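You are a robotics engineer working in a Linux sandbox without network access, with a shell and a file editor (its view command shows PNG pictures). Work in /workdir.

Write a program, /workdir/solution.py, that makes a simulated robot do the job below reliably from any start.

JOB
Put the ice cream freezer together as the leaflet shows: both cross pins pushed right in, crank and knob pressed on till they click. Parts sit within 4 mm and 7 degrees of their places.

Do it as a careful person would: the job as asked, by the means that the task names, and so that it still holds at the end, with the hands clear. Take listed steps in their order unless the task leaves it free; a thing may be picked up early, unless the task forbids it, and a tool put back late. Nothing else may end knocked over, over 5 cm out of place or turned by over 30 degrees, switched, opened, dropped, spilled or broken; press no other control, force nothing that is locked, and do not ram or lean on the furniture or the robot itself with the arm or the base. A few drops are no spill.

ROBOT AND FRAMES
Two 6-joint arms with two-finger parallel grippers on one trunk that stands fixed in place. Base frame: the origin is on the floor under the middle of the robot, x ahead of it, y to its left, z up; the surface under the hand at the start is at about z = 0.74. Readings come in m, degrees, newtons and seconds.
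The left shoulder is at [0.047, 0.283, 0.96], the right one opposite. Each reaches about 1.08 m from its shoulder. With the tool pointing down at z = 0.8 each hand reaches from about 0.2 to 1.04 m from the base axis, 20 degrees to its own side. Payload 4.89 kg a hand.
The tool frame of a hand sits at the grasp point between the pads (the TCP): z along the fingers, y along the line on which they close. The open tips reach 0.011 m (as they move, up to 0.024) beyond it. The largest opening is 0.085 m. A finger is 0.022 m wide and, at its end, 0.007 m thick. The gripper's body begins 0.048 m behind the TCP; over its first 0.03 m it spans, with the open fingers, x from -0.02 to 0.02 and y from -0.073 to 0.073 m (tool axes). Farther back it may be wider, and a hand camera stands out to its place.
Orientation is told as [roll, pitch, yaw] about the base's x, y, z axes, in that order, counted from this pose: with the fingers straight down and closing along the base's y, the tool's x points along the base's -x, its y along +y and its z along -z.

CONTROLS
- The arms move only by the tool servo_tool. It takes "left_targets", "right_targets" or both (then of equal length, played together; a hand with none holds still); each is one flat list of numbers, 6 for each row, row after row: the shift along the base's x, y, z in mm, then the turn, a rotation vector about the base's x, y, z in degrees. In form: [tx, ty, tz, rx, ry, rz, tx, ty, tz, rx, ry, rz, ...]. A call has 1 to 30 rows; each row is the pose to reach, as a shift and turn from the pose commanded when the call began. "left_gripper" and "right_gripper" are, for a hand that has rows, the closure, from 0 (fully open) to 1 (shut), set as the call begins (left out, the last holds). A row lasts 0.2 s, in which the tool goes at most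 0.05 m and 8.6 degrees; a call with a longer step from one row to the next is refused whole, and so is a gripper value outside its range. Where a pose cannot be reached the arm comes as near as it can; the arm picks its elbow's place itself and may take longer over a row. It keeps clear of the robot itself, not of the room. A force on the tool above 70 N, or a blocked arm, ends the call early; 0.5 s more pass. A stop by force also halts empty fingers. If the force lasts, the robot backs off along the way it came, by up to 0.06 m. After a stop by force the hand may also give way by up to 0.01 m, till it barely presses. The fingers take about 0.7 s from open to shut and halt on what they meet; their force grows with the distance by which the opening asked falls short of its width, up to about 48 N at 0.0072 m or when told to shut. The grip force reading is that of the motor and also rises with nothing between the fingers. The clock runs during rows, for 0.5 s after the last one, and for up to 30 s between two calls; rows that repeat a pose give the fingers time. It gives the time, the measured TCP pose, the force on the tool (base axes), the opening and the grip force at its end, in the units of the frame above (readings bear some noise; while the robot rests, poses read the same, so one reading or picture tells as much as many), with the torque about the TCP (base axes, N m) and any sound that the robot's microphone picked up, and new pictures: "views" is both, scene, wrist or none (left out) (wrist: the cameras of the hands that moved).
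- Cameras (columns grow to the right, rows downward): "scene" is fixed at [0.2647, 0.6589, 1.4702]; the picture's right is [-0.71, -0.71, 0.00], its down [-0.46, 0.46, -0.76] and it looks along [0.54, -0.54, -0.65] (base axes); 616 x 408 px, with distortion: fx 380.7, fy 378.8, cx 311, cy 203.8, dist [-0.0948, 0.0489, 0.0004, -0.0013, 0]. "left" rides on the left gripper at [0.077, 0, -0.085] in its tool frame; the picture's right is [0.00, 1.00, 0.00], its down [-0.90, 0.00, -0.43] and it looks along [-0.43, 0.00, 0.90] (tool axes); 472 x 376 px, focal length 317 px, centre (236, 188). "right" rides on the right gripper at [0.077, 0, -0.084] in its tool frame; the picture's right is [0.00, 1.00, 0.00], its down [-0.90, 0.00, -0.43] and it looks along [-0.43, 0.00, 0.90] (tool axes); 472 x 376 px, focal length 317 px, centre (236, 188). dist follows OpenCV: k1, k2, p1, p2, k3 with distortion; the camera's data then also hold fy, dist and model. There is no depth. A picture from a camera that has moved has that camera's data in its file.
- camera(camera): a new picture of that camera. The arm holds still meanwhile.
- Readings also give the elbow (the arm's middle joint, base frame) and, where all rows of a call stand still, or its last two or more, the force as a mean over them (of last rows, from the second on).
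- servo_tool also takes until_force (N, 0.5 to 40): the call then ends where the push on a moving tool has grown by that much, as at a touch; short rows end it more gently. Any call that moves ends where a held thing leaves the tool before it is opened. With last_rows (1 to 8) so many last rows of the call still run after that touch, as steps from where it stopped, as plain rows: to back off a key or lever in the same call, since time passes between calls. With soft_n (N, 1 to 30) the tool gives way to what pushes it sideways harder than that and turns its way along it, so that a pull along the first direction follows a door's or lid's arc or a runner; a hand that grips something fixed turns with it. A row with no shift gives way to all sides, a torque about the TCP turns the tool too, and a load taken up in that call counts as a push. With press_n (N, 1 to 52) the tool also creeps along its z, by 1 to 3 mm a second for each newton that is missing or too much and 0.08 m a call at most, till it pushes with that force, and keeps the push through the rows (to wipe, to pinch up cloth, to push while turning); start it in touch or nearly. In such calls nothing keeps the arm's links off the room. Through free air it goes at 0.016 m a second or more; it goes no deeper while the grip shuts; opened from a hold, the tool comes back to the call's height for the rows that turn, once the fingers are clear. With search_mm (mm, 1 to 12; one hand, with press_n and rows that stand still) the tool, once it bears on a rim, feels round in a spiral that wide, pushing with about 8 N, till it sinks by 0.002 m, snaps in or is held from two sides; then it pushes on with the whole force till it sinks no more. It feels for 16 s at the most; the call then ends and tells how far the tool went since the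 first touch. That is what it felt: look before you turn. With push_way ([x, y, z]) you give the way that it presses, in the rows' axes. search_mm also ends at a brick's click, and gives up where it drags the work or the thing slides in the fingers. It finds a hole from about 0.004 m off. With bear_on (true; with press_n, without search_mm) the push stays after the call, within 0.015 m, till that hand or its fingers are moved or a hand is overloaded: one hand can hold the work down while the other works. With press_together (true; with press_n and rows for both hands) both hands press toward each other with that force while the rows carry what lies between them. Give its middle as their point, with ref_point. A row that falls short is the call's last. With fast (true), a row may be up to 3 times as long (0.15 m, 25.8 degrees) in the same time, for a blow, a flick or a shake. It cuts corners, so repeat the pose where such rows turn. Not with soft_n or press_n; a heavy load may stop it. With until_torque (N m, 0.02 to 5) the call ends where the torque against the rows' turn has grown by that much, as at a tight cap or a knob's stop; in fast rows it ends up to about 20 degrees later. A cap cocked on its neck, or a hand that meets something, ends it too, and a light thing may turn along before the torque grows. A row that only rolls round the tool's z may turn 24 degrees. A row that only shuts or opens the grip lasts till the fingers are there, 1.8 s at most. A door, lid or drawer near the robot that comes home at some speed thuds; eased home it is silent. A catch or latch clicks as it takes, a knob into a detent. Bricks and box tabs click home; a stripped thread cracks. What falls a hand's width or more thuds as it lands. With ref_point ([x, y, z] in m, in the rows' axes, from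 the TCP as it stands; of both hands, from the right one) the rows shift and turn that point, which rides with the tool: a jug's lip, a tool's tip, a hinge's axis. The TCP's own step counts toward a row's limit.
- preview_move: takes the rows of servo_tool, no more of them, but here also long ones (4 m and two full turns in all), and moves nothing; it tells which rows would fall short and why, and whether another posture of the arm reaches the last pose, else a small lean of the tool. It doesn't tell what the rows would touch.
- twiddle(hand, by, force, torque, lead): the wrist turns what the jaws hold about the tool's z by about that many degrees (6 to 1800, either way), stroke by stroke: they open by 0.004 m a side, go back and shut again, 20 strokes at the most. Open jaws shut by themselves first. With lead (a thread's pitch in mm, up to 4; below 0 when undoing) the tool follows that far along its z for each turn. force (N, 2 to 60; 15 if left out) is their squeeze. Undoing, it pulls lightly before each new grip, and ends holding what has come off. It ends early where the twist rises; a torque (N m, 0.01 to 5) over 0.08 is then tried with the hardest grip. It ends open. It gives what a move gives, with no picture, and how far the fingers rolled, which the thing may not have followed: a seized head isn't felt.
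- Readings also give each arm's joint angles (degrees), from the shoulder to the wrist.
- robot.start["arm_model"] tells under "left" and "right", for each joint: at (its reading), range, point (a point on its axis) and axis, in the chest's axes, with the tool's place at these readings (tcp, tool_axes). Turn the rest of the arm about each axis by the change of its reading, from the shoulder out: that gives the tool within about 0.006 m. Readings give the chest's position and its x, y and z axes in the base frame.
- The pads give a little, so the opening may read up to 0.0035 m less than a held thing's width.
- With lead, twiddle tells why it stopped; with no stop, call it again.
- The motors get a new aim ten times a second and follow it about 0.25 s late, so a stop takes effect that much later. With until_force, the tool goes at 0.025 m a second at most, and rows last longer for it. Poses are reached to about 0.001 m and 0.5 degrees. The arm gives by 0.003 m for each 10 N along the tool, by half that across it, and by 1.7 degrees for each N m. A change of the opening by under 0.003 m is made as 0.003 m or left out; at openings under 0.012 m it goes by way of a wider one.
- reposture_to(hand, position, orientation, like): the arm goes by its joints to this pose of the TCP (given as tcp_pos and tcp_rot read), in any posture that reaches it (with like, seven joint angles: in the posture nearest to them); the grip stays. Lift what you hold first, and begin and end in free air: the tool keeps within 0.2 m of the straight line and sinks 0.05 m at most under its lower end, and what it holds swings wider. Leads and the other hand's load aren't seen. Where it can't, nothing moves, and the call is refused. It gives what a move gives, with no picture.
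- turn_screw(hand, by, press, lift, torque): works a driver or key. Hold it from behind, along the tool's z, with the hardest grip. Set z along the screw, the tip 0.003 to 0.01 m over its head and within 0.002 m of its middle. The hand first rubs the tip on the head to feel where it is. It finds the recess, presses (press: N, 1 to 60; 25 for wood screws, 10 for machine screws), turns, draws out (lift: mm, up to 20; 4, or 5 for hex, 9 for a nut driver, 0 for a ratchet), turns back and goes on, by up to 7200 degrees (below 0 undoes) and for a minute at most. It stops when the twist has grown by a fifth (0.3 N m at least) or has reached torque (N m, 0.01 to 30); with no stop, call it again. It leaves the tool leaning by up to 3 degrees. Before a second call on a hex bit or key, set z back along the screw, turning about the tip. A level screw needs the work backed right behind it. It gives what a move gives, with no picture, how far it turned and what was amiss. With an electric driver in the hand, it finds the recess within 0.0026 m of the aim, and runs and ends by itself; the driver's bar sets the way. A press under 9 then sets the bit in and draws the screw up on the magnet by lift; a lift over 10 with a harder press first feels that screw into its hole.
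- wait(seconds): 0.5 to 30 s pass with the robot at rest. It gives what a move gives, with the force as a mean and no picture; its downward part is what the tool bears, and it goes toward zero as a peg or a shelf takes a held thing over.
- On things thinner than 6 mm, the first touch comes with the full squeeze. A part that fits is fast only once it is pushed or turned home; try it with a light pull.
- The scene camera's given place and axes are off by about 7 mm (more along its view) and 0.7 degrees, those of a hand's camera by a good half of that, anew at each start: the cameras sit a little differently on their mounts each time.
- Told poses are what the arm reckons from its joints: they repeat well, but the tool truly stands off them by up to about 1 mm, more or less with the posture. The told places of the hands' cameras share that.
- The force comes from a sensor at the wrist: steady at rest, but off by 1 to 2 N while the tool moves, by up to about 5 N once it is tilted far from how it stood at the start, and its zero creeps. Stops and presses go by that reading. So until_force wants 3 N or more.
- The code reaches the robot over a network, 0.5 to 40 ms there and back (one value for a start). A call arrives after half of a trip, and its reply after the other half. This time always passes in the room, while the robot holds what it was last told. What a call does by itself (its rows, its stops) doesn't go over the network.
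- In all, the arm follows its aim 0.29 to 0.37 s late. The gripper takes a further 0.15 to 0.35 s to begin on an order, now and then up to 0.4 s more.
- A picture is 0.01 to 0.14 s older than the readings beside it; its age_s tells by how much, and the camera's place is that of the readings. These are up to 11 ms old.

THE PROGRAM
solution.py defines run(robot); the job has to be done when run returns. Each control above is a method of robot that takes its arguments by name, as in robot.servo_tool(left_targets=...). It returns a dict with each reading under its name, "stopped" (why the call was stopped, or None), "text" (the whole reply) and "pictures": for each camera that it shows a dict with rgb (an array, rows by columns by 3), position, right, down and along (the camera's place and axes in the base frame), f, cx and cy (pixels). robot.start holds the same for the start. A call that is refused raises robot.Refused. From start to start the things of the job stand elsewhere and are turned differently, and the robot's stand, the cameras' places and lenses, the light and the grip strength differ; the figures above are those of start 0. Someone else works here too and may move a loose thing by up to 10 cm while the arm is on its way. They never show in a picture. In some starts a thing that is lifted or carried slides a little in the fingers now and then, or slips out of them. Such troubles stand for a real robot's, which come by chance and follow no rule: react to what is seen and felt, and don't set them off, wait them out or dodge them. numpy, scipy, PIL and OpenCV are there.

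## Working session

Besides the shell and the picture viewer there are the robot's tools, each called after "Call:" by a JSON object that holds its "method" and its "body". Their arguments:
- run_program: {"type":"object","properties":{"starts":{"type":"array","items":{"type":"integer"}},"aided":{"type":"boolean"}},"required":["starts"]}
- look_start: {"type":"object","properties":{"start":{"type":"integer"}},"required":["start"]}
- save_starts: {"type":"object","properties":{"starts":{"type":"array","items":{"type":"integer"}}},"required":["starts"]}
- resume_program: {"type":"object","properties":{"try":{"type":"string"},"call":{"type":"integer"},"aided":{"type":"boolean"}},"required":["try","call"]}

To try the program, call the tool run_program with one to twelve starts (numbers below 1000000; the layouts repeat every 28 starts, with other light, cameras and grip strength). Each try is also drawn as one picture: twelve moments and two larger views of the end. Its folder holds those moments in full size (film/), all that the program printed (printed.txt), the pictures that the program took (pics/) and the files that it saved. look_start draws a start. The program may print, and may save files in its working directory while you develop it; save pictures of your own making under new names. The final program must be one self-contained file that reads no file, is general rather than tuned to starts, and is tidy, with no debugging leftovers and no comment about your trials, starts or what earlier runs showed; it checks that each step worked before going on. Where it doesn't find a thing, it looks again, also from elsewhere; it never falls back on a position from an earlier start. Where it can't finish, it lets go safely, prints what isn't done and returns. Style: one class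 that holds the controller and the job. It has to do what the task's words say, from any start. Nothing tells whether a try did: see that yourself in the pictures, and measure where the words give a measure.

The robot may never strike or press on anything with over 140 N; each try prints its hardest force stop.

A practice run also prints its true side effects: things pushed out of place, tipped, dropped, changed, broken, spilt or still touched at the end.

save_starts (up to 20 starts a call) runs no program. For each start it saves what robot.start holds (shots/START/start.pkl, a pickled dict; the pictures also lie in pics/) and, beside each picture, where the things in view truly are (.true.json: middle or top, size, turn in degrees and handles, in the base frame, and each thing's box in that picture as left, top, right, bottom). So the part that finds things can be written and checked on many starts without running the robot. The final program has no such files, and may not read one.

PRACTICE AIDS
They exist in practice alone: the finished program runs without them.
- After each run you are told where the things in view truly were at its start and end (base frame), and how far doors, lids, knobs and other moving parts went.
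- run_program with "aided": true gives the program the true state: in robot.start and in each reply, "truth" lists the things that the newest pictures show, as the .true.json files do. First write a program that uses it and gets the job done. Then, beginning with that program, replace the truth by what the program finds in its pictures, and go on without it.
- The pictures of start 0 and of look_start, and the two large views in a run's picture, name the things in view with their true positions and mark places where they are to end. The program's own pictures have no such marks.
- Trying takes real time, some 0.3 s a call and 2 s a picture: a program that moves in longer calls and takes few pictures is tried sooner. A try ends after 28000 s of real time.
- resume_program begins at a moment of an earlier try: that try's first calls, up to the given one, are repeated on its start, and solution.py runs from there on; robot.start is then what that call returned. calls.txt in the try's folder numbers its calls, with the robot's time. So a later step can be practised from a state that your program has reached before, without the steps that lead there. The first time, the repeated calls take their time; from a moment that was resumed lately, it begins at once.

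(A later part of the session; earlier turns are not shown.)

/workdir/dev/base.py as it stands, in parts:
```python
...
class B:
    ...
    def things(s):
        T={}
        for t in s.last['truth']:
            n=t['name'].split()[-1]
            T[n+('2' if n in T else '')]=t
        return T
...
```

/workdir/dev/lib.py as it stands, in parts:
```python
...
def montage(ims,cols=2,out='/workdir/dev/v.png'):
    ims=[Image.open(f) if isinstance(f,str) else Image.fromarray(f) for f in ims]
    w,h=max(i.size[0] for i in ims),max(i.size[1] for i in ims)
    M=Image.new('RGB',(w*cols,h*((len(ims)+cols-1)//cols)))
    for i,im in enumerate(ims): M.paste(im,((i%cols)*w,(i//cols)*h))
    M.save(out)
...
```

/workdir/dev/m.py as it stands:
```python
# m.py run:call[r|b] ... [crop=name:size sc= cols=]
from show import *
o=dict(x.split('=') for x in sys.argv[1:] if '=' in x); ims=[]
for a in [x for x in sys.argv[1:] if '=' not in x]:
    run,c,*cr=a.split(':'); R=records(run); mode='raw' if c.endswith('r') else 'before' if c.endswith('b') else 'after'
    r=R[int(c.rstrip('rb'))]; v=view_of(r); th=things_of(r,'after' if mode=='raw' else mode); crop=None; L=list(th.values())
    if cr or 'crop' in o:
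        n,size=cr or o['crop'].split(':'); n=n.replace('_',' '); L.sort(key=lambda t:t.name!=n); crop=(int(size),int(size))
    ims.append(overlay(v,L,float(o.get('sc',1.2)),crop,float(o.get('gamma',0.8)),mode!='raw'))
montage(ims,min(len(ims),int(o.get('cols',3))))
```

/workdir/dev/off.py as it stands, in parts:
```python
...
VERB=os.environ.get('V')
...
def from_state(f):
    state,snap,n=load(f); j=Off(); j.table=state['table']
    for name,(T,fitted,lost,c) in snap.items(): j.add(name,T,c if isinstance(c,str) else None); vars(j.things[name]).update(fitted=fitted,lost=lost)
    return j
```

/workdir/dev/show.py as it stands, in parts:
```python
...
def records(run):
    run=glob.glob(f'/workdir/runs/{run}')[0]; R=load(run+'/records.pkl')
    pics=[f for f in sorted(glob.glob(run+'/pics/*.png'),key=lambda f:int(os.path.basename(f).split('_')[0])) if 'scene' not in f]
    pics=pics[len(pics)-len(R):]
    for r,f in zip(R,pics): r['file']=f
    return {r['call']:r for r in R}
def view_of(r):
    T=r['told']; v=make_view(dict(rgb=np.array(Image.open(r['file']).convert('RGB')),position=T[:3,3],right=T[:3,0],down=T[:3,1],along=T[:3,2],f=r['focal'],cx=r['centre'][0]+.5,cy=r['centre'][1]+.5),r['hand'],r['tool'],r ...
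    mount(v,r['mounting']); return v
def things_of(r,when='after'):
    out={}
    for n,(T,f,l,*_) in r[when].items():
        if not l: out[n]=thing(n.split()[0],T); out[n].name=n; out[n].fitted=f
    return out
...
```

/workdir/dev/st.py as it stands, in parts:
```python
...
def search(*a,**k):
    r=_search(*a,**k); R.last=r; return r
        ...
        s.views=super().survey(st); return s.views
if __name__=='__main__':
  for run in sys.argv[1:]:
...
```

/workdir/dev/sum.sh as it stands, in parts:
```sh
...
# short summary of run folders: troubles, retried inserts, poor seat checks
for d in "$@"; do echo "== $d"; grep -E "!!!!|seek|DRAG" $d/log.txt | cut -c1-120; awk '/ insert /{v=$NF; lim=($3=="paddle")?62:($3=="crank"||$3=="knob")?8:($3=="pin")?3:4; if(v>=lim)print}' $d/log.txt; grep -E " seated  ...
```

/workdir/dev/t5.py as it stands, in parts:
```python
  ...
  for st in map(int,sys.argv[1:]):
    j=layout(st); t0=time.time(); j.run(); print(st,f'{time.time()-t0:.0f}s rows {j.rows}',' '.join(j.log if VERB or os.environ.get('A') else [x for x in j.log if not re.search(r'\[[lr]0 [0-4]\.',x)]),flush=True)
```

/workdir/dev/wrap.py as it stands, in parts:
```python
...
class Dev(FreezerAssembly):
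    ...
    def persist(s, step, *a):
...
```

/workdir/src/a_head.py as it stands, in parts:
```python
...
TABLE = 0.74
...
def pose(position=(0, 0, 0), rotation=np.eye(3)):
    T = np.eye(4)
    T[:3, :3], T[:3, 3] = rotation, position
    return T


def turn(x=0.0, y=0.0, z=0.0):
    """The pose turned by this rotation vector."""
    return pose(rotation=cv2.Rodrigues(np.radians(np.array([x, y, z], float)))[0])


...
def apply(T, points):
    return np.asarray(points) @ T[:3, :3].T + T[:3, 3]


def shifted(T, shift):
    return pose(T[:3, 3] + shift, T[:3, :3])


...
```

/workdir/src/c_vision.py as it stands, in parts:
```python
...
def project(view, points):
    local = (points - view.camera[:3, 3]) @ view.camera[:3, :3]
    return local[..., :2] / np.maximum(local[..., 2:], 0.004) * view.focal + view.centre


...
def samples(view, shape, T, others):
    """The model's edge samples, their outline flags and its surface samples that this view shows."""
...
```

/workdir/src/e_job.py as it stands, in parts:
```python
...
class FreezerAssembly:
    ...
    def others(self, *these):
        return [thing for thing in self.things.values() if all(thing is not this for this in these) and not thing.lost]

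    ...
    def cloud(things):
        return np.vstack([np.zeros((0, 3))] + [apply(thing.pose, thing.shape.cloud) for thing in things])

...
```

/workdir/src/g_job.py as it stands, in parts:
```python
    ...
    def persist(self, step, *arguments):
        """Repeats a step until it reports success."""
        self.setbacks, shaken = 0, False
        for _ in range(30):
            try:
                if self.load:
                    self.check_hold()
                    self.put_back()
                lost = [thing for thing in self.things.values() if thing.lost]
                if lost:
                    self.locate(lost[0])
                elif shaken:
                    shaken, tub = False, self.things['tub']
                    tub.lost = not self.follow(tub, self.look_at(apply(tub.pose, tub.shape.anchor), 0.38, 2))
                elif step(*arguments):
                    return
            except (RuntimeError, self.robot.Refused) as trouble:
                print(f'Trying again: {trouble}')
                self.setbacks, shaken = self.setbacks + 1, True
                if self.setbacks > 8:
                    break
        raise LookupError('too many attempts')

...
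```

```bash
cd /workdir/dev && cat > mc.py <<'EOF'
# mc.py name count [seed] : random drops near a part's origin, offline
from off import *
import re, sys, glob
name=sys.argv[1].replace('_',' '); N=int(sys.argv[2]); seed0=int(sys.argv[3]) if len(sys.argv)>3 else 0
files=[]
for d in sorted(glob.glob('/workdir/runs/02[3589]_*')+glob.glob('/workdir/runs/03*')):
    m=re.search(r'===== install %s call (\d+)'%name,open(d+'/log.txt').read())
    if m and os.path.exists(f'{d}/state_{m[1]}.pkl'): files.append(f'{d}/state_{m[1]}.pkl')
def case(seed):
    rng=np.random.default_rng(seed); f=files[seed%len(files)]; j=from_state(f); t=j.things[name]
    if t.carrier=='holder': t.carrier=None
    o=t.pose[:2,3].copy(); tree=cKDTree(j.cloud(j.others(t))); tt=cKDTree(j.table.spots)
    while 1:
        k=rng.integers(len(t.shape.rests)); 
        if t.kind=='paddle': k=int(rng.random()<0.15)
        if t.kind=='dasher': k=rng.integers(1,len(t.shape.rests))
        T=shifted(turn(z=rng.uniform(0,360))@t.shape.rests[k],np.r_[o+rng.normal(0,0.04,2),TABLE])
        P=apply(T,t.shape.cloud)
        if tree.query(P)[0].min()>0.003 and j.table.inset[tt.query(apply(T,t.shape.middle)[:2])[1]]>0.015: break
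    t.pose=T; return j,t,f,k
if __name__=='__main__':
  bad=0
  for seed in range(seed0,seed0+N):
    j,t,f,k=case(seed); T=t.pose; t0=time.time()
    import io,contextlib; buf=io.StringIO()
    with contextlib.redirect_stdout(buf):
        try: j.persist(j.install,name); res='ok'
        except LookupError as e: res='FAIL '+str(e)
    nd=sum(x.startswith(('DRAG','TOW')) for x in j.log); bad+=res!='ok'
    if res!='ok' or nd or buf.getvalue() or VERB: print(name,seed,f.split('/')[-2],'rest',k,apply(T,t.shape.middle)[:2].round(2),'ax',T[:3,2].round(1),res,'drags',nd,set(buf.getvalue().replace('Trying again: ','').split('\n'))-{''},f'{time.time()-t0:.0f}s',j.log if VERB else '',flush=True)
  print(name,'failed',bad,'of',N)
EOF
time (for n in dasher can paddle_1 lid frame pin_1 crank knob; do echo $n; done | OMP_NUM_THREADS=1 timeout 560 xargs -P 2 -I{} sh -c 'python mc.py {} 30 > o_{}.txt 2>&1'); cat o_*.txt | cut -c1-200
```

```text
can failed 0 of 30
dasher 2 023_start2 rest 2 [ 1.06 -0.02] ax [ 0.9  0.3 -0.2] FAIL too many attempts drags 18 {'the fingers cannot get at the dasher'} 12s 
dasher 3 023_start4 rest 1 [1.04 0.2 ] ax [ 1.  -0.1 -0.2] FAIL too many attempts drags 24 {'the fingers cannot get at the dasher'} 16s 
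dasher 5 025_start34 rest 1 [1.04 0.34] ax [ 0.7  0.7 -0.2] FAIL too many attempts drags 12 {'the fingers cannot get at the dasher'} 9s 
dasher 6 025_start35 rest 4 [0.85 0.13] ax [ 0.8  0.5 -0.2] ok drags 1 set() 3s 
dasher 7 025_start36 rest 4 [0.81 0.19] ax [-0.6 -0.8 -0.2] ok drags 1 set() 5s 
dasher 8 025_start37 rest 2 [0.93 0.15] ax [ 0.9 -0.3 -0.2] FAIL too many attempts drags 30 set() 18s 
dasher 9 025_start38 rest 6 [1.   0.39] ax [1.  0.2 0. ] FAIL too many attempts drags 12 {'the fingers cannot get at the dasher'} 9s 
dasher 10 025_start39 rest 6 [1.06 0.35] ax [ 1.  -0.3  0. ] FAIL too many attempts drags 10 {'the fingers cannot get at the dasher'} 8s 
dasher 11 025_start40 rest 1 [ 0.71 -0.58] ax [-0.4 -0.9 -0.2] FAIL too many attempts drags 9 {'there is no way to take the dasher'} 3s 
dasher 12 028_start41 rest 2 [0.89 0.29] ax [-0.3 -0.9 -0.2] FAIL too many attempts drags 25 {'there is no way to take the dasher'} 10s 
dasher 14 028_start43 rest 5 [ 1.15 -0.26] ax [ 0.8  0.6 -0.2] FAIL too many attempts drags 9 {'the fingers cannot get at the dasher'} 5s 
dasher 17 028_start46 rest 6 [0.89 0.12] ax [ 0.8 -0.5  0. ] ok drags 6 set() 6s 
dasher 19 028_start48 rest 2 [0.81 0.19] ax [-1.   0.2 -0.2] FAIL too many attempts drags 30 set() 14s 
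dasher 20 028_start49 rest 2 [1.07 0.38] ax [ 0.2  1.  -0.2] FAIL too many attempts drags 10 {'the fingers cannot get at the dasher'} 5s 
dasher 22 029_start51 rest 3 [0.94 0.1 ] ax [ 0.9 -0.3 -0.2] FAIL too many attempts drags 30 set() 16s 
dasher 23 029_start52 rest 5 [0.89 0.2 ] ax [-0.8  0.6 -0.2] FAIL too many attempts drags 14 {'the fingers cannot get at the dasher'} 13s 
dasher 25 029_start54 rest 1 [ 0.93 -0.02] ax [ 0.  -1.  -0.2] FAIL too many attempts drags 24 {'the fingers cannot get at the dasher'} 17s 
dasher 26 029_start55 rest 3 [0.95 0.27] ax [ 1.  -0.1 -0.2] FAIL too many attempts drags 30 set() 14s 
dasher 27 029_start56 rest 5 [ 0.82 -0.46] ax [ 0.9  0.4 -0.2] FAIL too many attempts drags 11 {'there is no way to take the dasher'} 7s 
dasher 29 023_start0 rest 1 [ 0.7  -0.37] ax [-0.   1.  -0.2] FAIL too many attempts drags 11 {'there is no way to take the dasher'} 7s 
dasher failed 17 of 30
frame 0 023_start0 rest 2 [ 0.96 -0.14] ax [1.  0.1 0. ] FAIL too many attempts drags 30 set() 20s 
frame 1 023_start1 rest 1 [ 0.9  -0.37] ax [-0. -0. -1.] FAIL too many attempts drags 30 set() 23s 
frame 2 023_start2 rest 2 [ 0.85 -0.48] ax [1.  0.3 0. ] FAIL too many attempts drags 13 {'there is no way to take the frame'} 10s 
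frame 3 023_start4 rest 2 [ 0.89 -0.35] ax [ 1.  -0.1  0. ] FAIL too many attempts drags 17 {'there is no way to take the frame'} 12s 
frame 4 025_start31 rest 2 [ 0.93 -0.4 ] ax [-0.6  0.8  0. ] FAIL too many attempts drags 22 {'there is no way to take the frame'} 13s 
frame 5 025_start34 rest 2 [ 0.8  -0.38] ax [-0.9 -0.4  0. ] FAIL too many attempts drags 23 {'there is no way to take the frame'} 12s 
frame 6 025_start35 rest 1 [ 0.59 -0.57] ax [ 0.  0. -1.] FAIL too many attempts drags 9 {'there is no way to take the frame'} 5s 
frame 7 025_start36 rest 2 [ 0.71 -0.27] ax [-0.6 -0.8  0. ] FAIL too many attempts drags 13 {'there is no way to take the frame'} 8s 
frame 8 025_start37 rest 1 [ 0.96 -0.15] ax [ 0.  0. -1.] FAIL too many attempts drags 30 set() 17s 
frame 9 025_start38 rest 2 [ 0.89 -0.15] ax [-1.   0.2  0. ] FAIL too many attempts drags 30 set() 17s 
frame 10 025_start39 rest 2 [ 0.77 -0.36] ax [ 1.  -0.3  0. ] FAIL too many attempts drags 13 {'there is no way to take the frame'} 7s 
frame 12 028_start41 rest 1 [ 0.92 -0.35] ax [-0. -0. -1.] FAIL too many attempts drags 14 {'the fingers cannot get at the frame'} 10s 
frame 15 028_start46 rest 2 [ 0.76 -0.44] ax [-0.9 -0.4  0. ] FAIL too many attempts drags 15 {'there is no way to take the frame'} 9s 
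frame 16 028_start47 rest 1 [ 0.88 -0.34] ax [ 0.  0. -1.] FAIL too many attempts drags 16 {'there is no way to take the frame'} 9s 
frame 17 028_start48 rest 2 [ 0.91 -0.34] ax [ 0.8 -0.5  0. ] FAIL too many attempts drags 15 {'the fingers cannot get at the frame'} 8s 
frame 18 028_start49 rest 2 [ 0.94 -0.32] ax [-1.   0.2  0. ] FAIL too many attempts drags 16 {'there is no way to take the frame'} 8s 
frame 19 029_start51 rest 1 [ 0.86 -0.24] ax [ 0.  0. -1.] FAIL too many attempts drags 30 set() 17s 
frame 22 029_start54 rest 2 [ 0.89 -0.37] ax [ 0.9 -0.3  0. ] FAIL too many attempts drags 30 set() 17s 
frame 24 029_start56 rest 1 [ 0.88 -0.15] ax [ 0.  0. -1.] FAIL too many attempts drags 30 set() 17s 
frame 25 029_start57 rest 1 [ 0.86 -0.41] ax [ 0. -0. -1.] FAIL too many attempts drags 21 {'there is no way to take the frame'} 15s 
frame 26 023_start0 rest 1 [ 0.91 -0.14] ax [-0. -0. -1.] FAIL too many attempts drags 30 set() 24s 
frame 28 023_start2 rest 1 [ 0.84 -0.41] ax [-0. -0. -1.] FAIL too many attempts drags 15 {'there is no way to take the frame'} 13s 
frame 29 023_start4 rest 2 [ 0.85 -0.32] ax [-0.  1.  0.] FAIL too many attempts drags 17 {'there is no way to take the frame'} 15s 
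frame failed 23 of 30
lid 0 023_start0 rest 1 [0.7  0.48] ax [ 0.  0. -1.] FAIL too many attempts drags 11 {'there is no way to take the lid'} 10s 
lid 2 023_start2 rest 1 [0.7  0.26] ax [ 0.  0. -1.] FAIL too many attempts drags 13 {'there is no way to take the lid'} 12s 
lid 3 023_start4 rest 1 [0.78 0.42] ax [ 0. -0. -1.] FAIL too many attempts drags 12 {'there is no way to take the lid'} 11s 
lid 4 025_start31 rest 1 [1.01 0.22] ax [-0.  0. -1.] FAIL too many attempts drags 11 {'the fingers cannot get at the lid'} 10s 
lid 5 025_start34 rest 1 [0.7  0.37] ax [-0. -0. -1.] FAIL too many attempts drags 11 {'there is no way to take the lid'} 6s 
lid 6 025_start35 rest 1 [0.75 0.22] ax [-0.  0. -1.] FAIL too many attempts drags 14 {'there is no way to take the lid'} 8s 
lid 7 025_start36 rest 1 [0.77 0.49] ax [-0. -0. -1.] FAIL too many attempts drags 13 {'there is no way to take the lid'} 7s 
lid 8 025_start37 rest 1 [0.71 0.45] ax [-0. -0. -1.] FAIL too many attempts drags 12 {'there is no way to take the lid'} 8s 
lid 10 025_start39 rest 1 [0.77 0.52] ax [ 0. -0. -1.] FAIL too many attempts drags 13 {'there is no way to take the lid'} 7s 
lid 12 028_start41 rest 1 [0.76 0.34] ax [-0. -0. -1.] FAIL too many attempts drags 13 {'there is no way to take the lid'} 7s 
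lid 13 028_start42 rest 1 [0.98 0.23] ax [-0. -0. -1.] FAIL too many attempts drags 13 {'the fingers cannot get at the lid'} 8s 
lid 15 028_start45 rest 0 [ 1.11 -0.04] ax [0. 0. 1.] FAIL too many attempts drags 9 {'the fingers cannot get at the lid'} 6s 
lid 16 028_start46 rest 1 [0.77 0.38] ax [ 0.  0. -1.] FAIL too many attempts drags 14 {'there is no way to take the lid'} 7s 
lid 17 028_start47 rest 1 [ 0.71 -0.25] ax [ 0. -0. -1.] FAIL too many attempts drags 30 set() 16s 
lid 18 028_start48 rest 1 [0.73 0.35] ax [-0.  0. -1.] FAIL too many attempts drags 12 {'there is no way to take the lid'} 7s 
lid 19 028_start49 rest 1 [0.77 0.54] ax [-0. -0. -1.] FAIL too many attempts drags 12 {'there is no way to take the lid'} 6s 
lid 20 029_start51 rest 1 [0.73 0.35] ax [ 0.  0. -1.] FAIL too many attempts drags 12 {'there is no way to take the lid'} 9s 
lid 22 029_start53 rest 1 [0.65 0.29] ax [ 0. -0. -1.] FAIL too many attempts drags 10 {'there is no way to take the lid'} 5s 
lid 25 029_start56 rest 1 [0.65 0.38] ax [ 0. -0. -1.] FAIL too many attempts drags 10 {'there is no way to take the lid'} 5s 
lid 26 029_start57 rest 1 [0.73 0.4 ] ax [ 0. -0. -1.] FAIL too many attempts drags 12 {'there is no way to take the lid'} 6s 
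lid 28 023_start1 rest 1 [0.67 0.32] ax [-0. -0. -1.] FAIL too many attempts drags 11 {'there is no way to take the lid'} 6s 
lid 29 023_start2 rest 1 [0.71 0.35] ax [-0.  0. -1.] FAIL too many attempts drags 11 {'there is no way to take the lid'} 6s 
lid failed 22 of 30
paddle 1 0 023_start0 rest 0 [0.87 0.33] ax [ 0. -1.  0.] ok drags 1 set() 2s 
paddle 1 2 023_start2 rest 0 [0.96 0.33] ax [ 0.9 -0.4  0. ] ok drags 1 set() 2s 
paddle 1 3 023_start4 rest 0 [1.04 0.33] ax [ 0. -1.  0.] FAIL too many attempts drags 10 {'the fingers cannot get at the paddle 1'} 5s 
paddle 1 4 025_start31 rest 0 [0.87 0.25] ax [-0.9 -0.3  0. ] ok drags 5 set() 6s 
paddle 1 6 025_start35 rest 0 [0.97 0.31] ax [0.7 0.7 0. ] ok drags 2 set() 3s 
paddle 1 7 025_start36 rest 0 [1.07 0.32] ax [ 0. -1.  0.] FAIL too many attempts drags 10 {'the fingers cannot get at the paddle 1'} 6s 
paddle 1 8 025_start37 rest 0 [0.95 0.2 ] ax [0.9 0.4 0. ] FAIL too many attempts drags 30 set() 18s 
paddle 1 11 025_start40 rest 1 [1.   0.29] ax [ 0.2 -1.   0. ] FAIL too many attempts drags 12 {'the fingers cannot get at the paddle 1'} 5s 
paddle 1 15 028_start45 rest 1 [0.91 0.26] ax [-0.2 -1.   0. ] FAIL too many attempts drags 23 {'the fingers cannot get at the paddle 1'} 8s 
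paddle 1 19 028_start49 rest 0 [0.92 0.36] ax [ 0.3 -1.   0. ] ok drags 1 set() 1s 
paddle 1 20 029_start51 rest 1 [0.75 0.19] ax [-0.3 -1.   0. ] FAIL too many attempts drags 26 {'there is no way to take the paddle 1'} 6s 
paddle 1 23 029_start54 rest 0 [1.02 0.31] ax [ 1.  -0.3  0. ] ok drags 1 set() 1s 
paddle 1 24 029_start55 rest 0 [0.92 0.28] ax [-0.7 -0.7  0. ] FAIL too many attempts drags 30 set() 13s 
paddle 1 25 029_start56 rest 0 [0.96 0.49] ax [0.6 0.8 0. ] ok drags 1 set() 1s 
paddle 1 27 023_start0 rest 0 [1.01 0.32] ax [ 0.1 -1.   0. ] FAIL too many attempts drags 12 {'the fingers cannot get at the paddle 1'} 4s 
paddle 1 28 023_start1 rest 0 [0.84 0.32] ax [-0.9 -0.4  0. ] ok drags 1 set() 1s 
paddle 1 failed 8 of 30
pin 1 0 023_start0 rest 1 [ 0.84 -0.05] ax [0. 0. 1.] FAIL too many attempts drags 30 set() 19s 
pin 1 2 023_start2 rest 1 [ 0.63 -0.3 ] ax [0. 0. 1.] FAIL too many attempts drags 12 {'there is no way to take the pin 1'} 7s 
pin 1 4 025_start31 rest 1 [ 0.74 -0.06] ax [0. 0. 1.] FAIL too many attempts drags 20 {'there is no way to take the pin 1'} 13s 
pin 1 5 025_start34 rest 1 [ 0.74 -0.28] ax [0. 0. 1.] FAIL too many attempts drags 23 {'there is no way to take the pin 1'} 14s 
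pin 1 7 025_start36 rest 1 [ 0.7 -0.2] ax [0. 0. 1.] FAIL too many attempts drags 15 {'there is no way to take the pin 1'} 10s 
pin 1 8 025_start37 rest 1 [ 0.66 -0.34] ax [0. 0. 1.] FAIL too many attempts drags 12 {'there is no way to take the pin 1'} 8s 
pin 1 10 025_start40 rest 1 [ 0.72 -0.27] ax [0. 0. 1.] FAIL too many attempts drags 30 set() 23s 
pin 1 12 028_start42 rest 1 [ 0.72 -0.04] ax [0. 0. 1.] FAIL too many attempts drags 14 {'there is no way to take the pin 1'} 14s 
pin 1 13 028_start44 rest 1 [ 0.79 -0.17] ax [0. 0. 1.] FAIL too many attempts drags 30 set() 29s 
pin 1 15 028_start47 rest 1 [ 0.78 -0.25] ax [0. 0. 1.] FAIL too many attempts drags 23 {'there is no way to take the pin 1'} 21s 
real	9m20.008s
user	15m12.418s
sys	0m0.800s
```

```bash
cd /workdir/dev && cat > slips.py <<'EOF'
import glob,re
for d in sorted(glob.glob('/workdir/runs/0*')):
    try: L=open(d+'/log.txt').read().split('\n')
    except: continue
    for i,l in enumerate(L):
        m=re.search(r"!!!! RuntimeError\('the (.*) slipped out",l)
        if not m: continue
        n=m[1]
        g=max(k for k in range(i) if ' closed ' in L[k]); mv=[x for x in L[g-1:i] if x.startswith('   [')]
        P=lambda x: list(map(float,re.search(r' p (\S+) (\S+) (\S+) r',x).groups()))
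        a,b=P(mv[0]),P(mv[-2]); 
        nxt=[x for x in L[i:i+60] if re.match(r'\d+ (seek|track|seated) '+n,x)]
        good=[x for x in nxt if float(x.split(n)[1].split()[0])>0.42][:1]
        print(d.split('/')[-1],n,'from',[round(v) for v in a[:2]],'calls',len(mv)-2,'dxy %.0f dz %.0f'%(((a[0]-b[0])**2+(a[1]-b[1])**2)**.5,b[2]-a[2]),'->',re.sub(r'\[.*\|','',good[0])[:70] if good else None)
EOF
python slips.py; ls -d ../runs/0[12]* | wc -l
```

```text
018_start2 lid from [720, 355] calls 1 dxy 0 dz 30 -> 119 seek lid 0.81 <721 346 739 lean0 yaw-180>
019_start1 tub from [820, -59] calls 1 dxy 1 dz 30 -> 37 seek tub 0.70 <738 27 738 lean0 yaw-54>
019_start1 dasher from [959, 138] calls 1 dxy 0 dz 30 -> 86 seek dasher 0.83 <958 139 740 lean0 yaw-76>
019_start1 pin 1 from [745, -276] calls 1 dxy 0 dz 29 -> 256 seek pin 1 0.87 <837 -233 748 lean90 yaw-77>
019_start1 pin 2 from [687, -157] calls 1 dxy 1 dz 30 -> 289 seek pin 2 0.84 <743 -204 748 lean90 yaw-107>
019_start3 pin 1 from [672, -67] calls 0 dxy 0 dz 0 -> 169 seek pin 1 0.82 <650 -78 748 lean90 yaw-171>
019_start5 frame from [912, -317] calls 1 dxy 0 dz 30 -> 148 seek frame 0.89 <929 -311 739 lean0 yaw-76>
019_start7 crank from [753, -273] calls 0 dxy 0 dz 0 -> 269 seek crank 0.80 <754 -260 740 lean0 yaw46>
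023_start1 frame from [884, -318] calls 2 dxy 1 dz 230 -> 168 track frame 0.59 1.01  err [0.4 -0.8 -0.1] y-100 t0 z740
023_start2 dasher from [986, 57] calls 2 dxy 12 dz 130 -> 97 seek dasher 0.76 <989 55 740 lean0 yaw176>
023_start2 lid from [719, 355] calls 2 dxy 173 dz 231 -> 178 seek lid 0.83 <723 243 740 lean0 yaw-179>
025_start34 tub from [789, 112] calls 2 dxy 21 dz 30 -> 42 seek tub 0.80 <829 49 739 lean0 yaw-179>
025_start37 dasher from [869, 159] calls 1 dxy 0 dz 30 -> 115 track dasher 0.92 1.00  err [-1.1 -0.8 0.0] y154 t0 z740
025_start37 pin 1 from [701, -325] calls 1 dxy 0 dz 31 -> 239 seek pin 1 0.87 <711 -348 748 lean90 yaw-92>
028_start42 crank from [727, -222] calls 2 dxy 33 dz 40 -> 260 seek crank 0.73 <758 -195 740 lean0 yaw120>
028_start48 pin 2 from [675, 22] calls 3 dxy 272 dz 39 -> 64 seek pin 2 0.87 <754 -235 748 lean90 yaw90>
028_start48 tub from [768, -31] calls 2 dxy 69 dz 30 -> 87 seek tub 0.82 <768 6 739 lean0 yaw-92>
028_start48 can from [694, 244] calls 2 dxy 10 dz 204 -> 117 seek can 0.83 <742 253 779 lean90 yaw-80>
028_start48 paddle 1 from [996, 330] calls 2 dxy 185 dz 215 -> 195 seek paddle 1 0.87 <829 163 743 lean90 yaw-42>
028_start48 paddle 1 from [852, 267] calls 1 dxy 0 dz 30 -> 281 track paddle 1 0.99 1.00  err [-0.5 -0.2 -0.0] y-44 t90 z740
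029_start50 dasher from [998, 147] calls 2 dxy 1 dz 132 -> 91 seek dasher 0.82 <1049 109 776 lean81 yaw-121>
029_start51 pin 1 from [744, -263] calls 1 dxy 0 dz 30 -> 228 seek pin 1 0.89 <731 -250 748 lean90 yaw-11>
029_start51 crank from [831, -298] calls 2 dxy 112 dz 30 -> 290 seek crank 0.73 <708 -304 753 lean90 yaw-106>
029_start53 pin 1 from [685, -318] calls 2 dxy 0 dz 149 -> 240 seek pin 1 0.82 <676 -330 760 lean0 yaw173>
029_start53 pin 2 from [719, -228] calls 2 dxy 117 dz 157 -> 310 seek pin 2 0.91 <679 -146 748 lean90 yaw-175>
029_start53 crank from [798, -234] calls 2 dxy 59 dz 37 -> 374 seek crank 0.69 <852 -251 753 lean90 yaw32>
029_start54 lid from [788, 337] calls 2 dxy 15 dz 231 -> 167 seek lid 0.90 <790 338 740 lean0 yaw180>
029_start54 crank from [743, -357] calls 1 dxy 0 dz 30 -> 293 seek crank 0.80 <766 -334 740 lean0 yaw138>
029_start56 dasher from [754, 116] calls 1 dxy 0 dz 31 -> 62 track dasher 0.92 1.01  err [-1.2 -0.5 0.0] y-166 t0 z740
029_start56 crank from [843, -274] calls 2 dxy 0 dz 124 -> 393 seek crank 0.72 <830 -294 753 lean90 yaw-63>
029_start56 crank from [701, -226] calls 2 dxy 0 dz 173 -> 433 seek crank 0.76 <629 -282 740 lean0 yaw-129>
029_start56 crank from [629, -283] calls 2 dxy 90 dz 230 -> 452 seek crank 0.78 <743 -210 740 lean0 yaw64>
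029_start57 pin 2 from [687, -157] calls 2 dxy 5 dz 157 -> 229 seek pin 2 0.87 <749 -184 748 lean90 yaw165>
029_start57 crank from [758, -213] calls 2 dxy 115 dz 231 -> 301 seek crank 0.73 <779 -133 753 lean90 yaw-128>
66
```

```bash
cd /workdir && sed -n '/install pin 1/,/install pin 2/p' runs/029_start52/log.txt | cut -c1-150 | tail -62; for d in runs/02[3589]_*; do echo -n "$(basename $d) "; grep -E " insert pin" $d/log.txt | awk '{printf "%s:%d ", $4, $5}'; echo; done
```

```text
182 plan pin 1 0 2.88 right <655 -109 770 lean10 yaw73> <710 140 928 lean10 yaw-180>
   [183] r4 g0.00 p 658.7 -98.1 982.4 r 0 10 73 F 1 0 0 w84.6  
   [184] r2 u12 g0.00 p 658.7 -98.8 929.3 r 0 10 73 F 0 0 1 w84.6  
185 track pin 1 0.96 1.00 [0.7 0.4 0.1 0.0 -0.0 -0.5] | err [3.7 2.2 0.3] y163 t0 z740
   [186] r1 g0.59 p 659.9 -98.3 929.4 r 0 10 73 F 0 0 0 w34.7  
   [187] r3 u12 g0.59 p 659.2 -97.8 829.4 r 0 10 73 F 0 -0 0 w34.7  
188 track pin 1 1.00 1.00 [0.4 -0.2 -0.0 0.0 -0.0 0.7] | err [4.2 1.9 0.3] y163 t0 z740
188 track pin 1 0.98 2.00 [-0.1 0.0 0.0 -0.0 -0.0 -0.0] | err [4.2 1.9 0.3] y163 t0 z740
   [189] r6 u5 p 656.2 -108.3 770.0 r 0 10 73 F 1 0 1 w34.7  
   [190] r4 g1.00 p 656.2 -108.3 770.0 r 0 10 74 F 1 0 1 w16.8  
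190 closed 16.80 16.60
191 gripped 0.97 [0.3 -0.1 0.1 0.0 0.2 0.3]
   [192] r5  p 656.1 -108.5 800.0 r 0 10 74 F 1 0 -1 w16.8  
193 load pin 1 0.98 | err [4.3 1.3 -0.4] y164 t3 z770
   [194] r22  p 659.7 139.9 927.5 r -0 10 180 F 0 -0 -0 w16.4  
195 load pin 1 0.90 0.99 [-0.1 0.1 0.0 -0.0 -0.0 -0.3] | err [-0.5 1.8 0.2] y-90 t1 z897
195 track tub 0.82 0.32 [-1.2 0.7 0.3 -0.1 0.0 -1.1] | err [0.0 1.9 -0.3] y-90 t0 z740
   [196] r3 u3 p 668.2 142.0 927.1 r -0 10 180 F 0 0 0 w16.4  
197 load pin 1 0.98 | err [0.1 1.9 0.5] y-91 t1 z897
197 track tub 0.83 0.30 [0.3 0.0 -0.2 0.0 -0.0 0.7] | err [0.3 1.8 -0.5] y-90 t0 z740
   [198] r2 u3 p 667.8 141.1 927.1 r -0 10 180 F 0 -0 0 w16.4  
   [199] r6 u3 s1 p 673.0 140.7 927.3 r -0 10 180 F 1 0 0 w16.4 TOUCH 
200 load pin 1 0.98 | err [-0.4 2.3 -0.4] y-90 t1 z897
200 track tub 0.84 0.26 [-0.4 -0.1 0.1 0.0 -0.0 0.3] | err [-0.1 1.7 -0.4] y-90 t0 z740
200 insert pin 1 35.49
   [201] r2  p 666.0 140.1 927.0 r -0 10 180 F 1 -0 -0 w16.4  
202 load pin 1 0.99 | err [-0.1 2.1 0.4] y-90 t1 z897
202 track tub 0.84 0.30 [0.3 0.2 -0.0 0.0 0.1 -0.5] | err [0.3 1.8 -0.4] y-90 t0 z740
   [203] r2 u3 p 667.6 140.9 927.7 r 0 10 180 F 1 -0 -0 w16.4  
   [204] r6 u3 s1 p 671.1 141.5 927.7 r 0 10 180 F 1 -0 0 w16.4 TOUCH 
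205 load pin 1 0.98 | err [-0.3 2.3 0.3] y-90 t1 z898
205 track tub 0.87 0.23 [0.3 0.0 -0.1 -0.1 -0.0 -0.3] | err [-0.6 1.2 -0.5] y-91 t0 z740
205 insert pin 1 39.06
   [206] r2  p 667.4 141.6 927.6 r 0 10 180 F 1 -1 0 w16.4  
207 load pin 1 0.98 | err [-0.7 2.3 0.3] y-90 t1 z898
207 track tub 0.87 0.30 [0.2 0.4 0.1 0.1 -0.0 -0.5] | err [-0.4 1.2 -0.4] y-91 t0 z740
   [208] r2 u3 p 667.8 142.5 926.3 r 0 10 179 F 0 -0 0 w16.4  
   [209] r7 u3 s1 p 673.9 142.7 926.1 r 0 10 179 F 0 -0 1 w16.4 TOUCH 
210 load pin 1 0.99 | err [-0.3 1.8 0.4] y-91 t1 z896
210 track tub 0.83 0.26 [-0.1 -0.0 0.0 -0.0 0.0 0.2] | err [-0.5 1.3 -0.4] y-91 t0 z740
210 insert pin 1 36.67
   [211] r2  p 668.4 142.8 925.9 r 0 10 179 F 2 -0 -0 w16.4  
212 load pin 1 0.95 | err [0.2 2.0 1.2] y-91 t2 z893
212 track tub 0.86 0.30 [0.2 -0.1 -0.1 0.0 0.0 -0.3] | err [-0.2 1.2 -0.4] y-91 t0 z740
   [213] r2 u3 p 669.5 142.2 928.6 r 0 10 179 F 0 -0 -0 w16.4  
   [214] r6 u3 s1 p 675.7 142.3 929.4 r 0 10 179 F 1 -0 -0 w16.4 TOUCH 
215 load pin 1 0.95 | err [-0.6 1.7 1.8] y-91 t3 z896
215 track tub 0.86 0.27 [-0.1 0.1 0.1 -0.0 -0.0 0.2] | err [-0.4 1.4 -0.4] y-91 t0 z740
215 insert pin 1 35.11
   [216] r2  p 668.1 142.3 929.5 r 0 10 179 F 1 0 0 w16.4  
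217 load pin 1 0.95 1.00 [-0.1 0.1 -0.1 -0.0 -2.3 0.2] | err [-0.1 1.6 1.4] y-91 t3 z897
217 track tub 0.84 0.30 [0.2 0.2 -0.1 0.1 -0.0 -0.4] | err [-0.3 1.4 -0.5] y-91 t0 z740
   [218] r2 u3 p 668.4 142.1 927.7 r 0 12 179 F 1 -0 0 w16.4  
   [219] r7 u3 s1 p 677.7 141.7 927.4 r 0 12 179 F 0 -0 0 w16.4  
   [220] r8 u3 s1 p 710.7 141.2 927.5 r -0 12 179 F 0 0 0 w16.4 TOUCH 
221 load pin 1 0.87 | err [-0.6 2.6 -0.2] y-91 t0 z897
221 track tub 0.87 0.29 [0.7 0.7 0.3 0.0 0.0 -0.0] | err [-0.5 2.0 -0.1] y-92 t0 z740
221 insert pin 1 0.61
   [222] r4 g0.71 p 710.4 141.3 927.5 r 0 12 179 F 0 0 0 w24.6  
   [223] r6  p 697.0 141.3 985.7 r 0 12 179 F 1 0 0 w24.6  
224 seated pin 1 0.87 0.54 0.75 | err [0.2 2.4 0.2] y-91 t2 z897
224 ===== install pin 2 call 224 cpu 64.81
023_start0 1:0 2:0 
023_start1 1:0 2:0 
023_start2 1:0 2:0 
023_start4 1:0 2:0 
025_start31 1:23 1:0 
025_start34 1:0 2:0 
025_start35 1:21 1:0 2:0 
025_start36 1:-1 2:0 
025_start37 1:0 2:-1 
025_start38 
025_start39 1:0 2:0 
025_start40 1:-1 2:0 
028_start41 1:0 2:0 
028_start42 1:0 2:0 
028_start43 
028_start44 1:0 2:1 
028_start45 
028_start46 1:0 2:0 
028_start47 1:-1 2:0 
028_start48 1:0 2:34 2:33 2:37 2:34 2:38 2:0 
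028_start49 1:0 2:1 
029_start50 
029_start51 1:0 2:0 
029_start52 1:35 1:39 1:36 1:35 1:0 2:0 
029_start53 1:36 1:34 1:36 1:34 1:0 2:35 2:34 2:35 2:35 2:0 
029_start54 1:0 2:1 
029_start55 1:0 2:0 
029_start56 1:0 2:0 
029_start57 1:0 2:0 
029_start58 
```

```bash
cd /workdir/dev && python m.py 029_start52:197 029_start52:200r 029_start52:205r 029_start52:215r 029_start52:217 029_start53:265 029_start53:268r 029_start53:285 crop=pin_1:170 sc=2.4 cols=4; cd ..; sed -n '/install pin 1/,/install crank/p' runs/029_start53/log.txt | grep -E "s1 |load pin|insert|track tub" | cut -c1-130 | tail -62
```

```text
268 insert pin 1 36.56
270 load pin 1 0.98 | err [-0.7 1.1 -0.6] y3 t90 z897
270 track tub 0.87 0.24 [0.1 0.0 -0.0 -0.1 -0.1 -0.1] | err [-0.7 0.8 -0.6] y-90 t0 z740
   [272] r6 u3 s1 p 659.4 90.6 925.8 r 0 2 180 F 0 -0 -1 w16.4 TOUCH 
273 load pin 1 0.98 | err [-0.4 0.7 -0.0] y15 t90 z898
273 track tub 0.83 0.26 [0.2 0.1 -0.1 0.0 0.0 0.1] | err [-0.5 0.7 -0.7] y-90 t0 z740
273 insert pin 1 34.32
275 load pin 1 0.98 | err [-0.5 0.8 -0.3] y8 t90 z898
275 track tub 0.92 0.24 [-0.1 -0.2 0.1 -0.0 0.0 -0.1] | err [-0.5 0.7 -0.6] y-90 t0 z740
   [277] r7 u3 s1 p 657.4 91.3 924.1 r 0 2 180 F -0 -1 -0 w16.4 TOUCH 
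278 load pin 1 0.98 | err [-0.4 1.6 -0.7] y30 t90 z896
278 track tub 0.84 0.27 [-0.2 0.3 -0.0 0.1 0.1 0.1] | err [-0.5 0.8 -0.6] y-90 t0 z740
278 insert pin 1 36.42
280 load pin 1 0.99 | err [-1.2 0.9 -0.5] y13 t90 z896
280 track tub 0.89 0.23 [0.2 -0.1 0.0 -0.1 -0.1 -0.2] | err [-0.6 0.8 -0.6] y-90 t0 z740
   [282] r7 u3 s1 p 659.3 90.8 926.4 r 0 2 180 F -0 -0 -1 w16.4 TOUCH 
283 load pin 1 0.98 | err [-0.8 0.8 -0.4] y11 t90 z898
283 track tub 0.84 0.27 [-0.1 -0.1 -0.1 0.0 0.1 0.4] | err [-0.6 0.7 -0.7] y-90 t0 z740
283 insert pin 1 34.39
285 load pin 1 0.99 | err [-0.3 1.2 -0.9] y9 t90 z899
285 track tub 0.87 0.24 [0.5 0.3 0.1 0.1 -0.1 -0.3] | err [-0.3 0.8 -0.6] y-90 t0 z740
   [287] r7 u3 s1 p 661.0 89.5 925.0 r 0 2 180 F 0 -0 -0 w16.4  
   [288] r8 u3 s1 p 694.1 89.9 925.7 r 0 2 180 F -0 0 -0 w16.4 TOUCH 
289 load pin 1 0.86 | err [-0.8 1.1 0.0] y10 t90 z898
289 track tub 0.85 0.36 [0.2 -0.2 0.2 -0.1 -0.1 0.0] | err [-0.3 0.9 -0.5] y-90 t0 z740
289 insert pin 1 0.06
304 load pin 2 0.97 | err [0.0 2.1 -0.2] y96 t0 z769
314 track tub 0.95 1.61 [-0.7 -0.4 -0.0 0.0 0.3 -0.1] | err [-0.2 0.5 -0.5] y-90 t0 z740
325 load pin 2 0.97 | err [-2.1 1.0 -0.5] y-174 t1 z770
327 load pin 2 0.70 0.94 [-0.2 0.1 -0.2 -0.0 -2.9 -0.5] | err [-0.6 1.9 0.4] y-91 t3 z895
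327 track tub 0.93 0.17 [0.1 0.4 -0.2 -0.1 -0.1 -0.2] | err [-0.4 1.3 -0.7] y-90 t0 z740
329 load pin 2 0.96 | err [-0.9 0.9 -0.4] y-91 t0 z897
329 track tub 0.94 0.17 [-0.1 -0.5 0.2 -0.1 -0.0 0.0] | err [-0.5 1.3 -0.4] y-90 t0 z740
   [331] r7 u3 s1 p 660.8 -84.7 927.4 r -0 -7 179 F 0 -1 -1 w16.4 TOUCH 
332 load pin 2 0.98 | err [-1.0 1.4 0.4] y-91 t0 z897
332 track tub 0.93 0.17 [0.9 0.2 0.3 0.0 -0.3 0.4] | err [-0.4 1.4 -0.2] y-90 t0 z740
332 insert pin 2 35.07
334 load pin 2 0.95 | err [-0.3 1.8 0.0] y-91 t0 z897
334 track tub 0.92 0.17 [-0.8 0.0 -0.4 -0.0 0.3 -0.4] | err [-0.4 1.4 -0.5] y-90 t0 z740
   [336] r7 u3 s1 p 661.6 -85.2 927.9 r -0 -7 179 F 0 -1 0 w16.4 TOUCH 
337 load pin 2 0.98 | err [-0.2 1.0 -0.5] y-91 t0 z897
337 track tub 0.91 0.17 [0.8 -0.2 0.4 -0.0 -0.3 0.4] | err [-0.3 1.3 -0.2] y-90 t0 z740
337 insert pin 2 34.41
339 load pin 2 0.97 | err [-0.6 1.4 -0.7] y-91 t0 z897
339 track tub 0.96 0.17 [-0.8 -0.0 -0.4 -0.0 0.3 -0.4] | err [-0.4 1.4 -0.6] y-90 t0 z740
   [341] r6 u3 s1 p 660.5 -84.7 926.9 r -0 -7 179 F -0 -0 -0 w16.4 TOUCH 
342 load pin 2 0.97 | err [-0.4 1.6 0.0] y-91 t0 z897
342 track tub 0.95 0.17 [0.7 0.1 0.6 -0.0 -0.3 0.3] | err [-0.4 1.5 -0.1] y-90 t0 z740
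342 insert pin 2 35.39
344 load pin 2 0.96 | err [-0.6 1.5 0.4] y-91 t0 z896
344 track tub 0.91 0.17 [-0.7 -0.0 -0.6 0.1 0.2 -0.3] | err [-0.5 1.3 -0.6] y-90 t0 z740
   [346] r7 u3 s1 p 661.0 -84.6 928.4 r 0 -7 179 F -0 -1 -1 w16.4 TOUCH 
347 load pin 2 0.95 | err [-0.3 1.7 0.3] y-91 t0 z898
347 track tub 0.94 0.17 [0.6 0.2 0.5 -0.0 -0.3 0.3] | err [-0.5 1.6 -0.2] y-90 t0 z740
347 insert pin 2 35.21
349 load pin 2 0.94 | err [-0.7 1.5 -0.5] y-91 t0 z898
349 track tub 0.94 0.17 [-0.6 -0.4 -0.4 -0.1 0.3 -0.3] | err [-0.4 1.4 -0.5] y-90 t0 z740
   [351] r6 u3 s1 p 662.1 -86.3 927.9 r 0 -8 180 F 1 -0 -1 w16.4  
   [352] r8 u3 s1 p 695.9 -86.4 928.0 r 0 -8 180 F 0 -1 -1 w16.4 TOUCH 
353 load pin 2 0.85 | err [-0.3 1.0 0.0] y-90 t0 z898
353 track tub 0.84 0.36 [0.2 0.7 0.1 0.3 -0.2 -0.0] | err [-0.7 1.4 -0.6] y-90 t0 z740
353 insert pin 2 -0.38
```

View /workdir/dev/v.png

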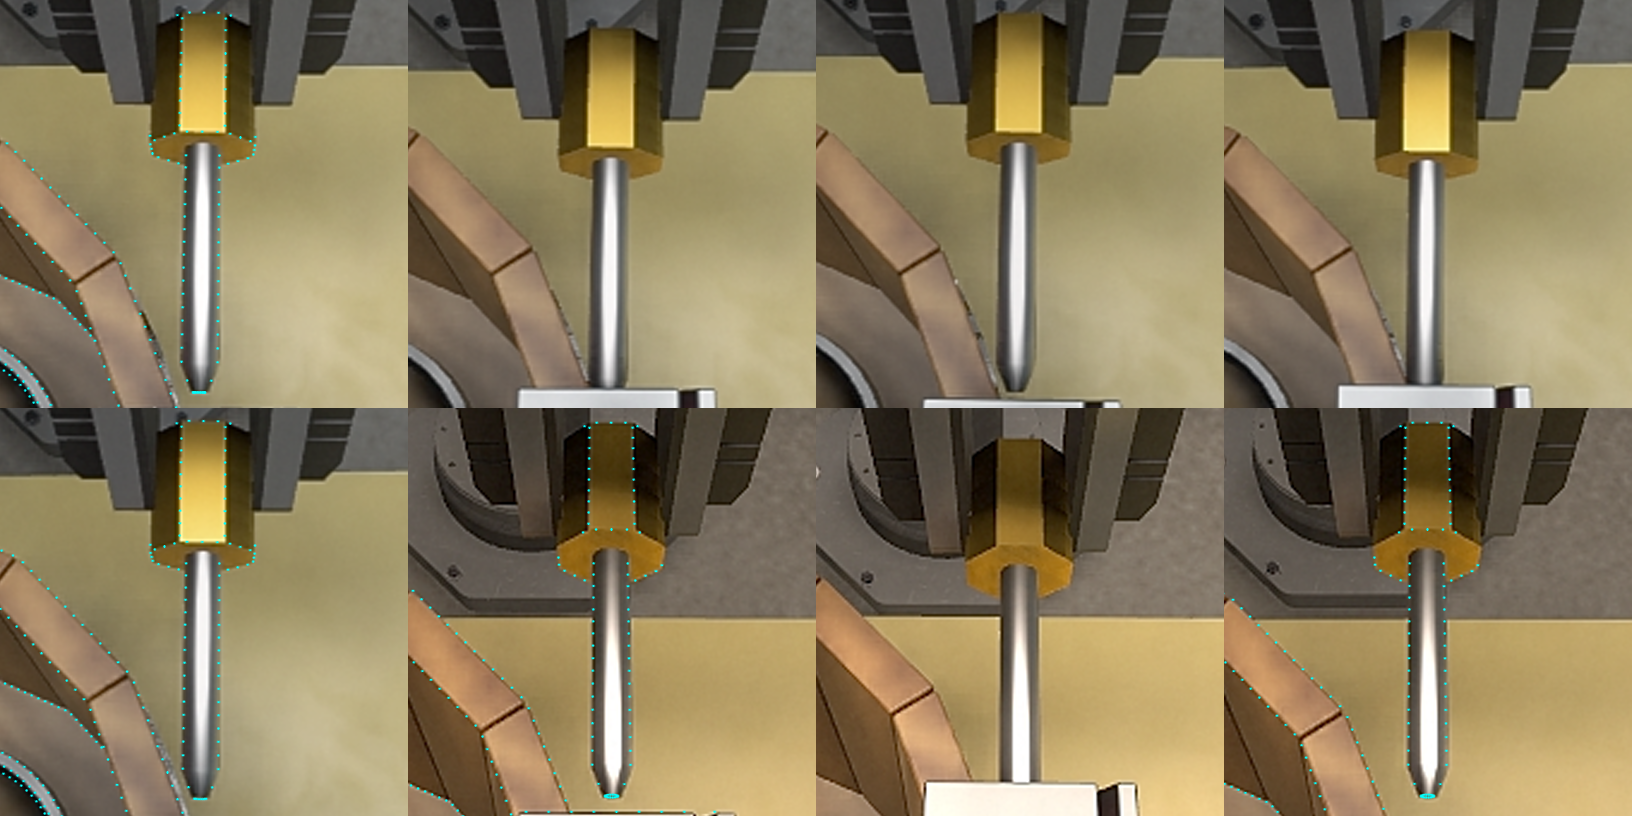

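```bash
cd /workdir/dev && cat > lug.py <<'EOF'
from show import *
ims=[]
for a in sys.argv[1:]:
    run,c=a.split(':'); r=records(run)[int(c)]; v=view_of(r); th=things_of(r,'after')
    im=Image.fromarray(v.rgb); tub=th['tub']; pin=th[r['load']]
    P=min([apply(tub.pose,[s*0.0882,0,0.176]) for s in(1,-1)],key=lambda p:np.linalg.norm(p-pin.pose[:3,3])); cx,cy=project(v,P); S=3; H=85
    x0,y0=int(cx-H),int(cy-H-25); im=im.crop((x0,y0,x0+2*H,y0+2*H)).resize((2*H*S,2*H*S),Image.BICUBIC); d=ImageDraw.Draw(im)
    for t,col in((tub,'cyan'),(pin,'magenta'),(th['frame'],'yellow')):
        e=samples(v,t.shape,t.pose,[o for o in th.values() if o is not t])[0]
        for x,y in (project(v,apply(t.pose,t.shape.edge[e]))+0.5-[x0,y0])*S: d.ellipse([x-1.5,y-1.5,x+1.5,y+1.5],fill=col)
    ims.append(im)
montage(ims,3)
EOF
python lug.py 029_start52:202 029_start53:270 029_start53:334 029_start54:$(grep -B6 "insert pin 1" ../runs/029_start54/log.txt | grep -m1 -E "^[0-9]+ track tub" | cut -d' ' -f1) 029_start55:$(grep -B6 "insert pin 1" ../runs/029_start55/log.txt | grep -m1 -E "^[0-9]+ track tub" | cut -d' ' -f1) 029_start56:$(grep -B6 "insert pin 2" ../runs/029_start56/log.txt | grep -m1 -E "^[0-9]+ track tub" | cut -d' ' -f1)
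```

```text
Traceback (most recent call last):
  File "/workdir/dev/lug.py", line 7, in <module>
    x0,y0=int(cx-H),int(cy-H-25); im=im.crop((x0,y0,x0+2*H,y0+2*H)).resize((2*H*S,2*H*S),Image.BICUBIC); d=ImageDraw.Draw(im)
                                                                                                           ^^^^^^^^^
NameError: name 'ImageDraw' is not defined
```

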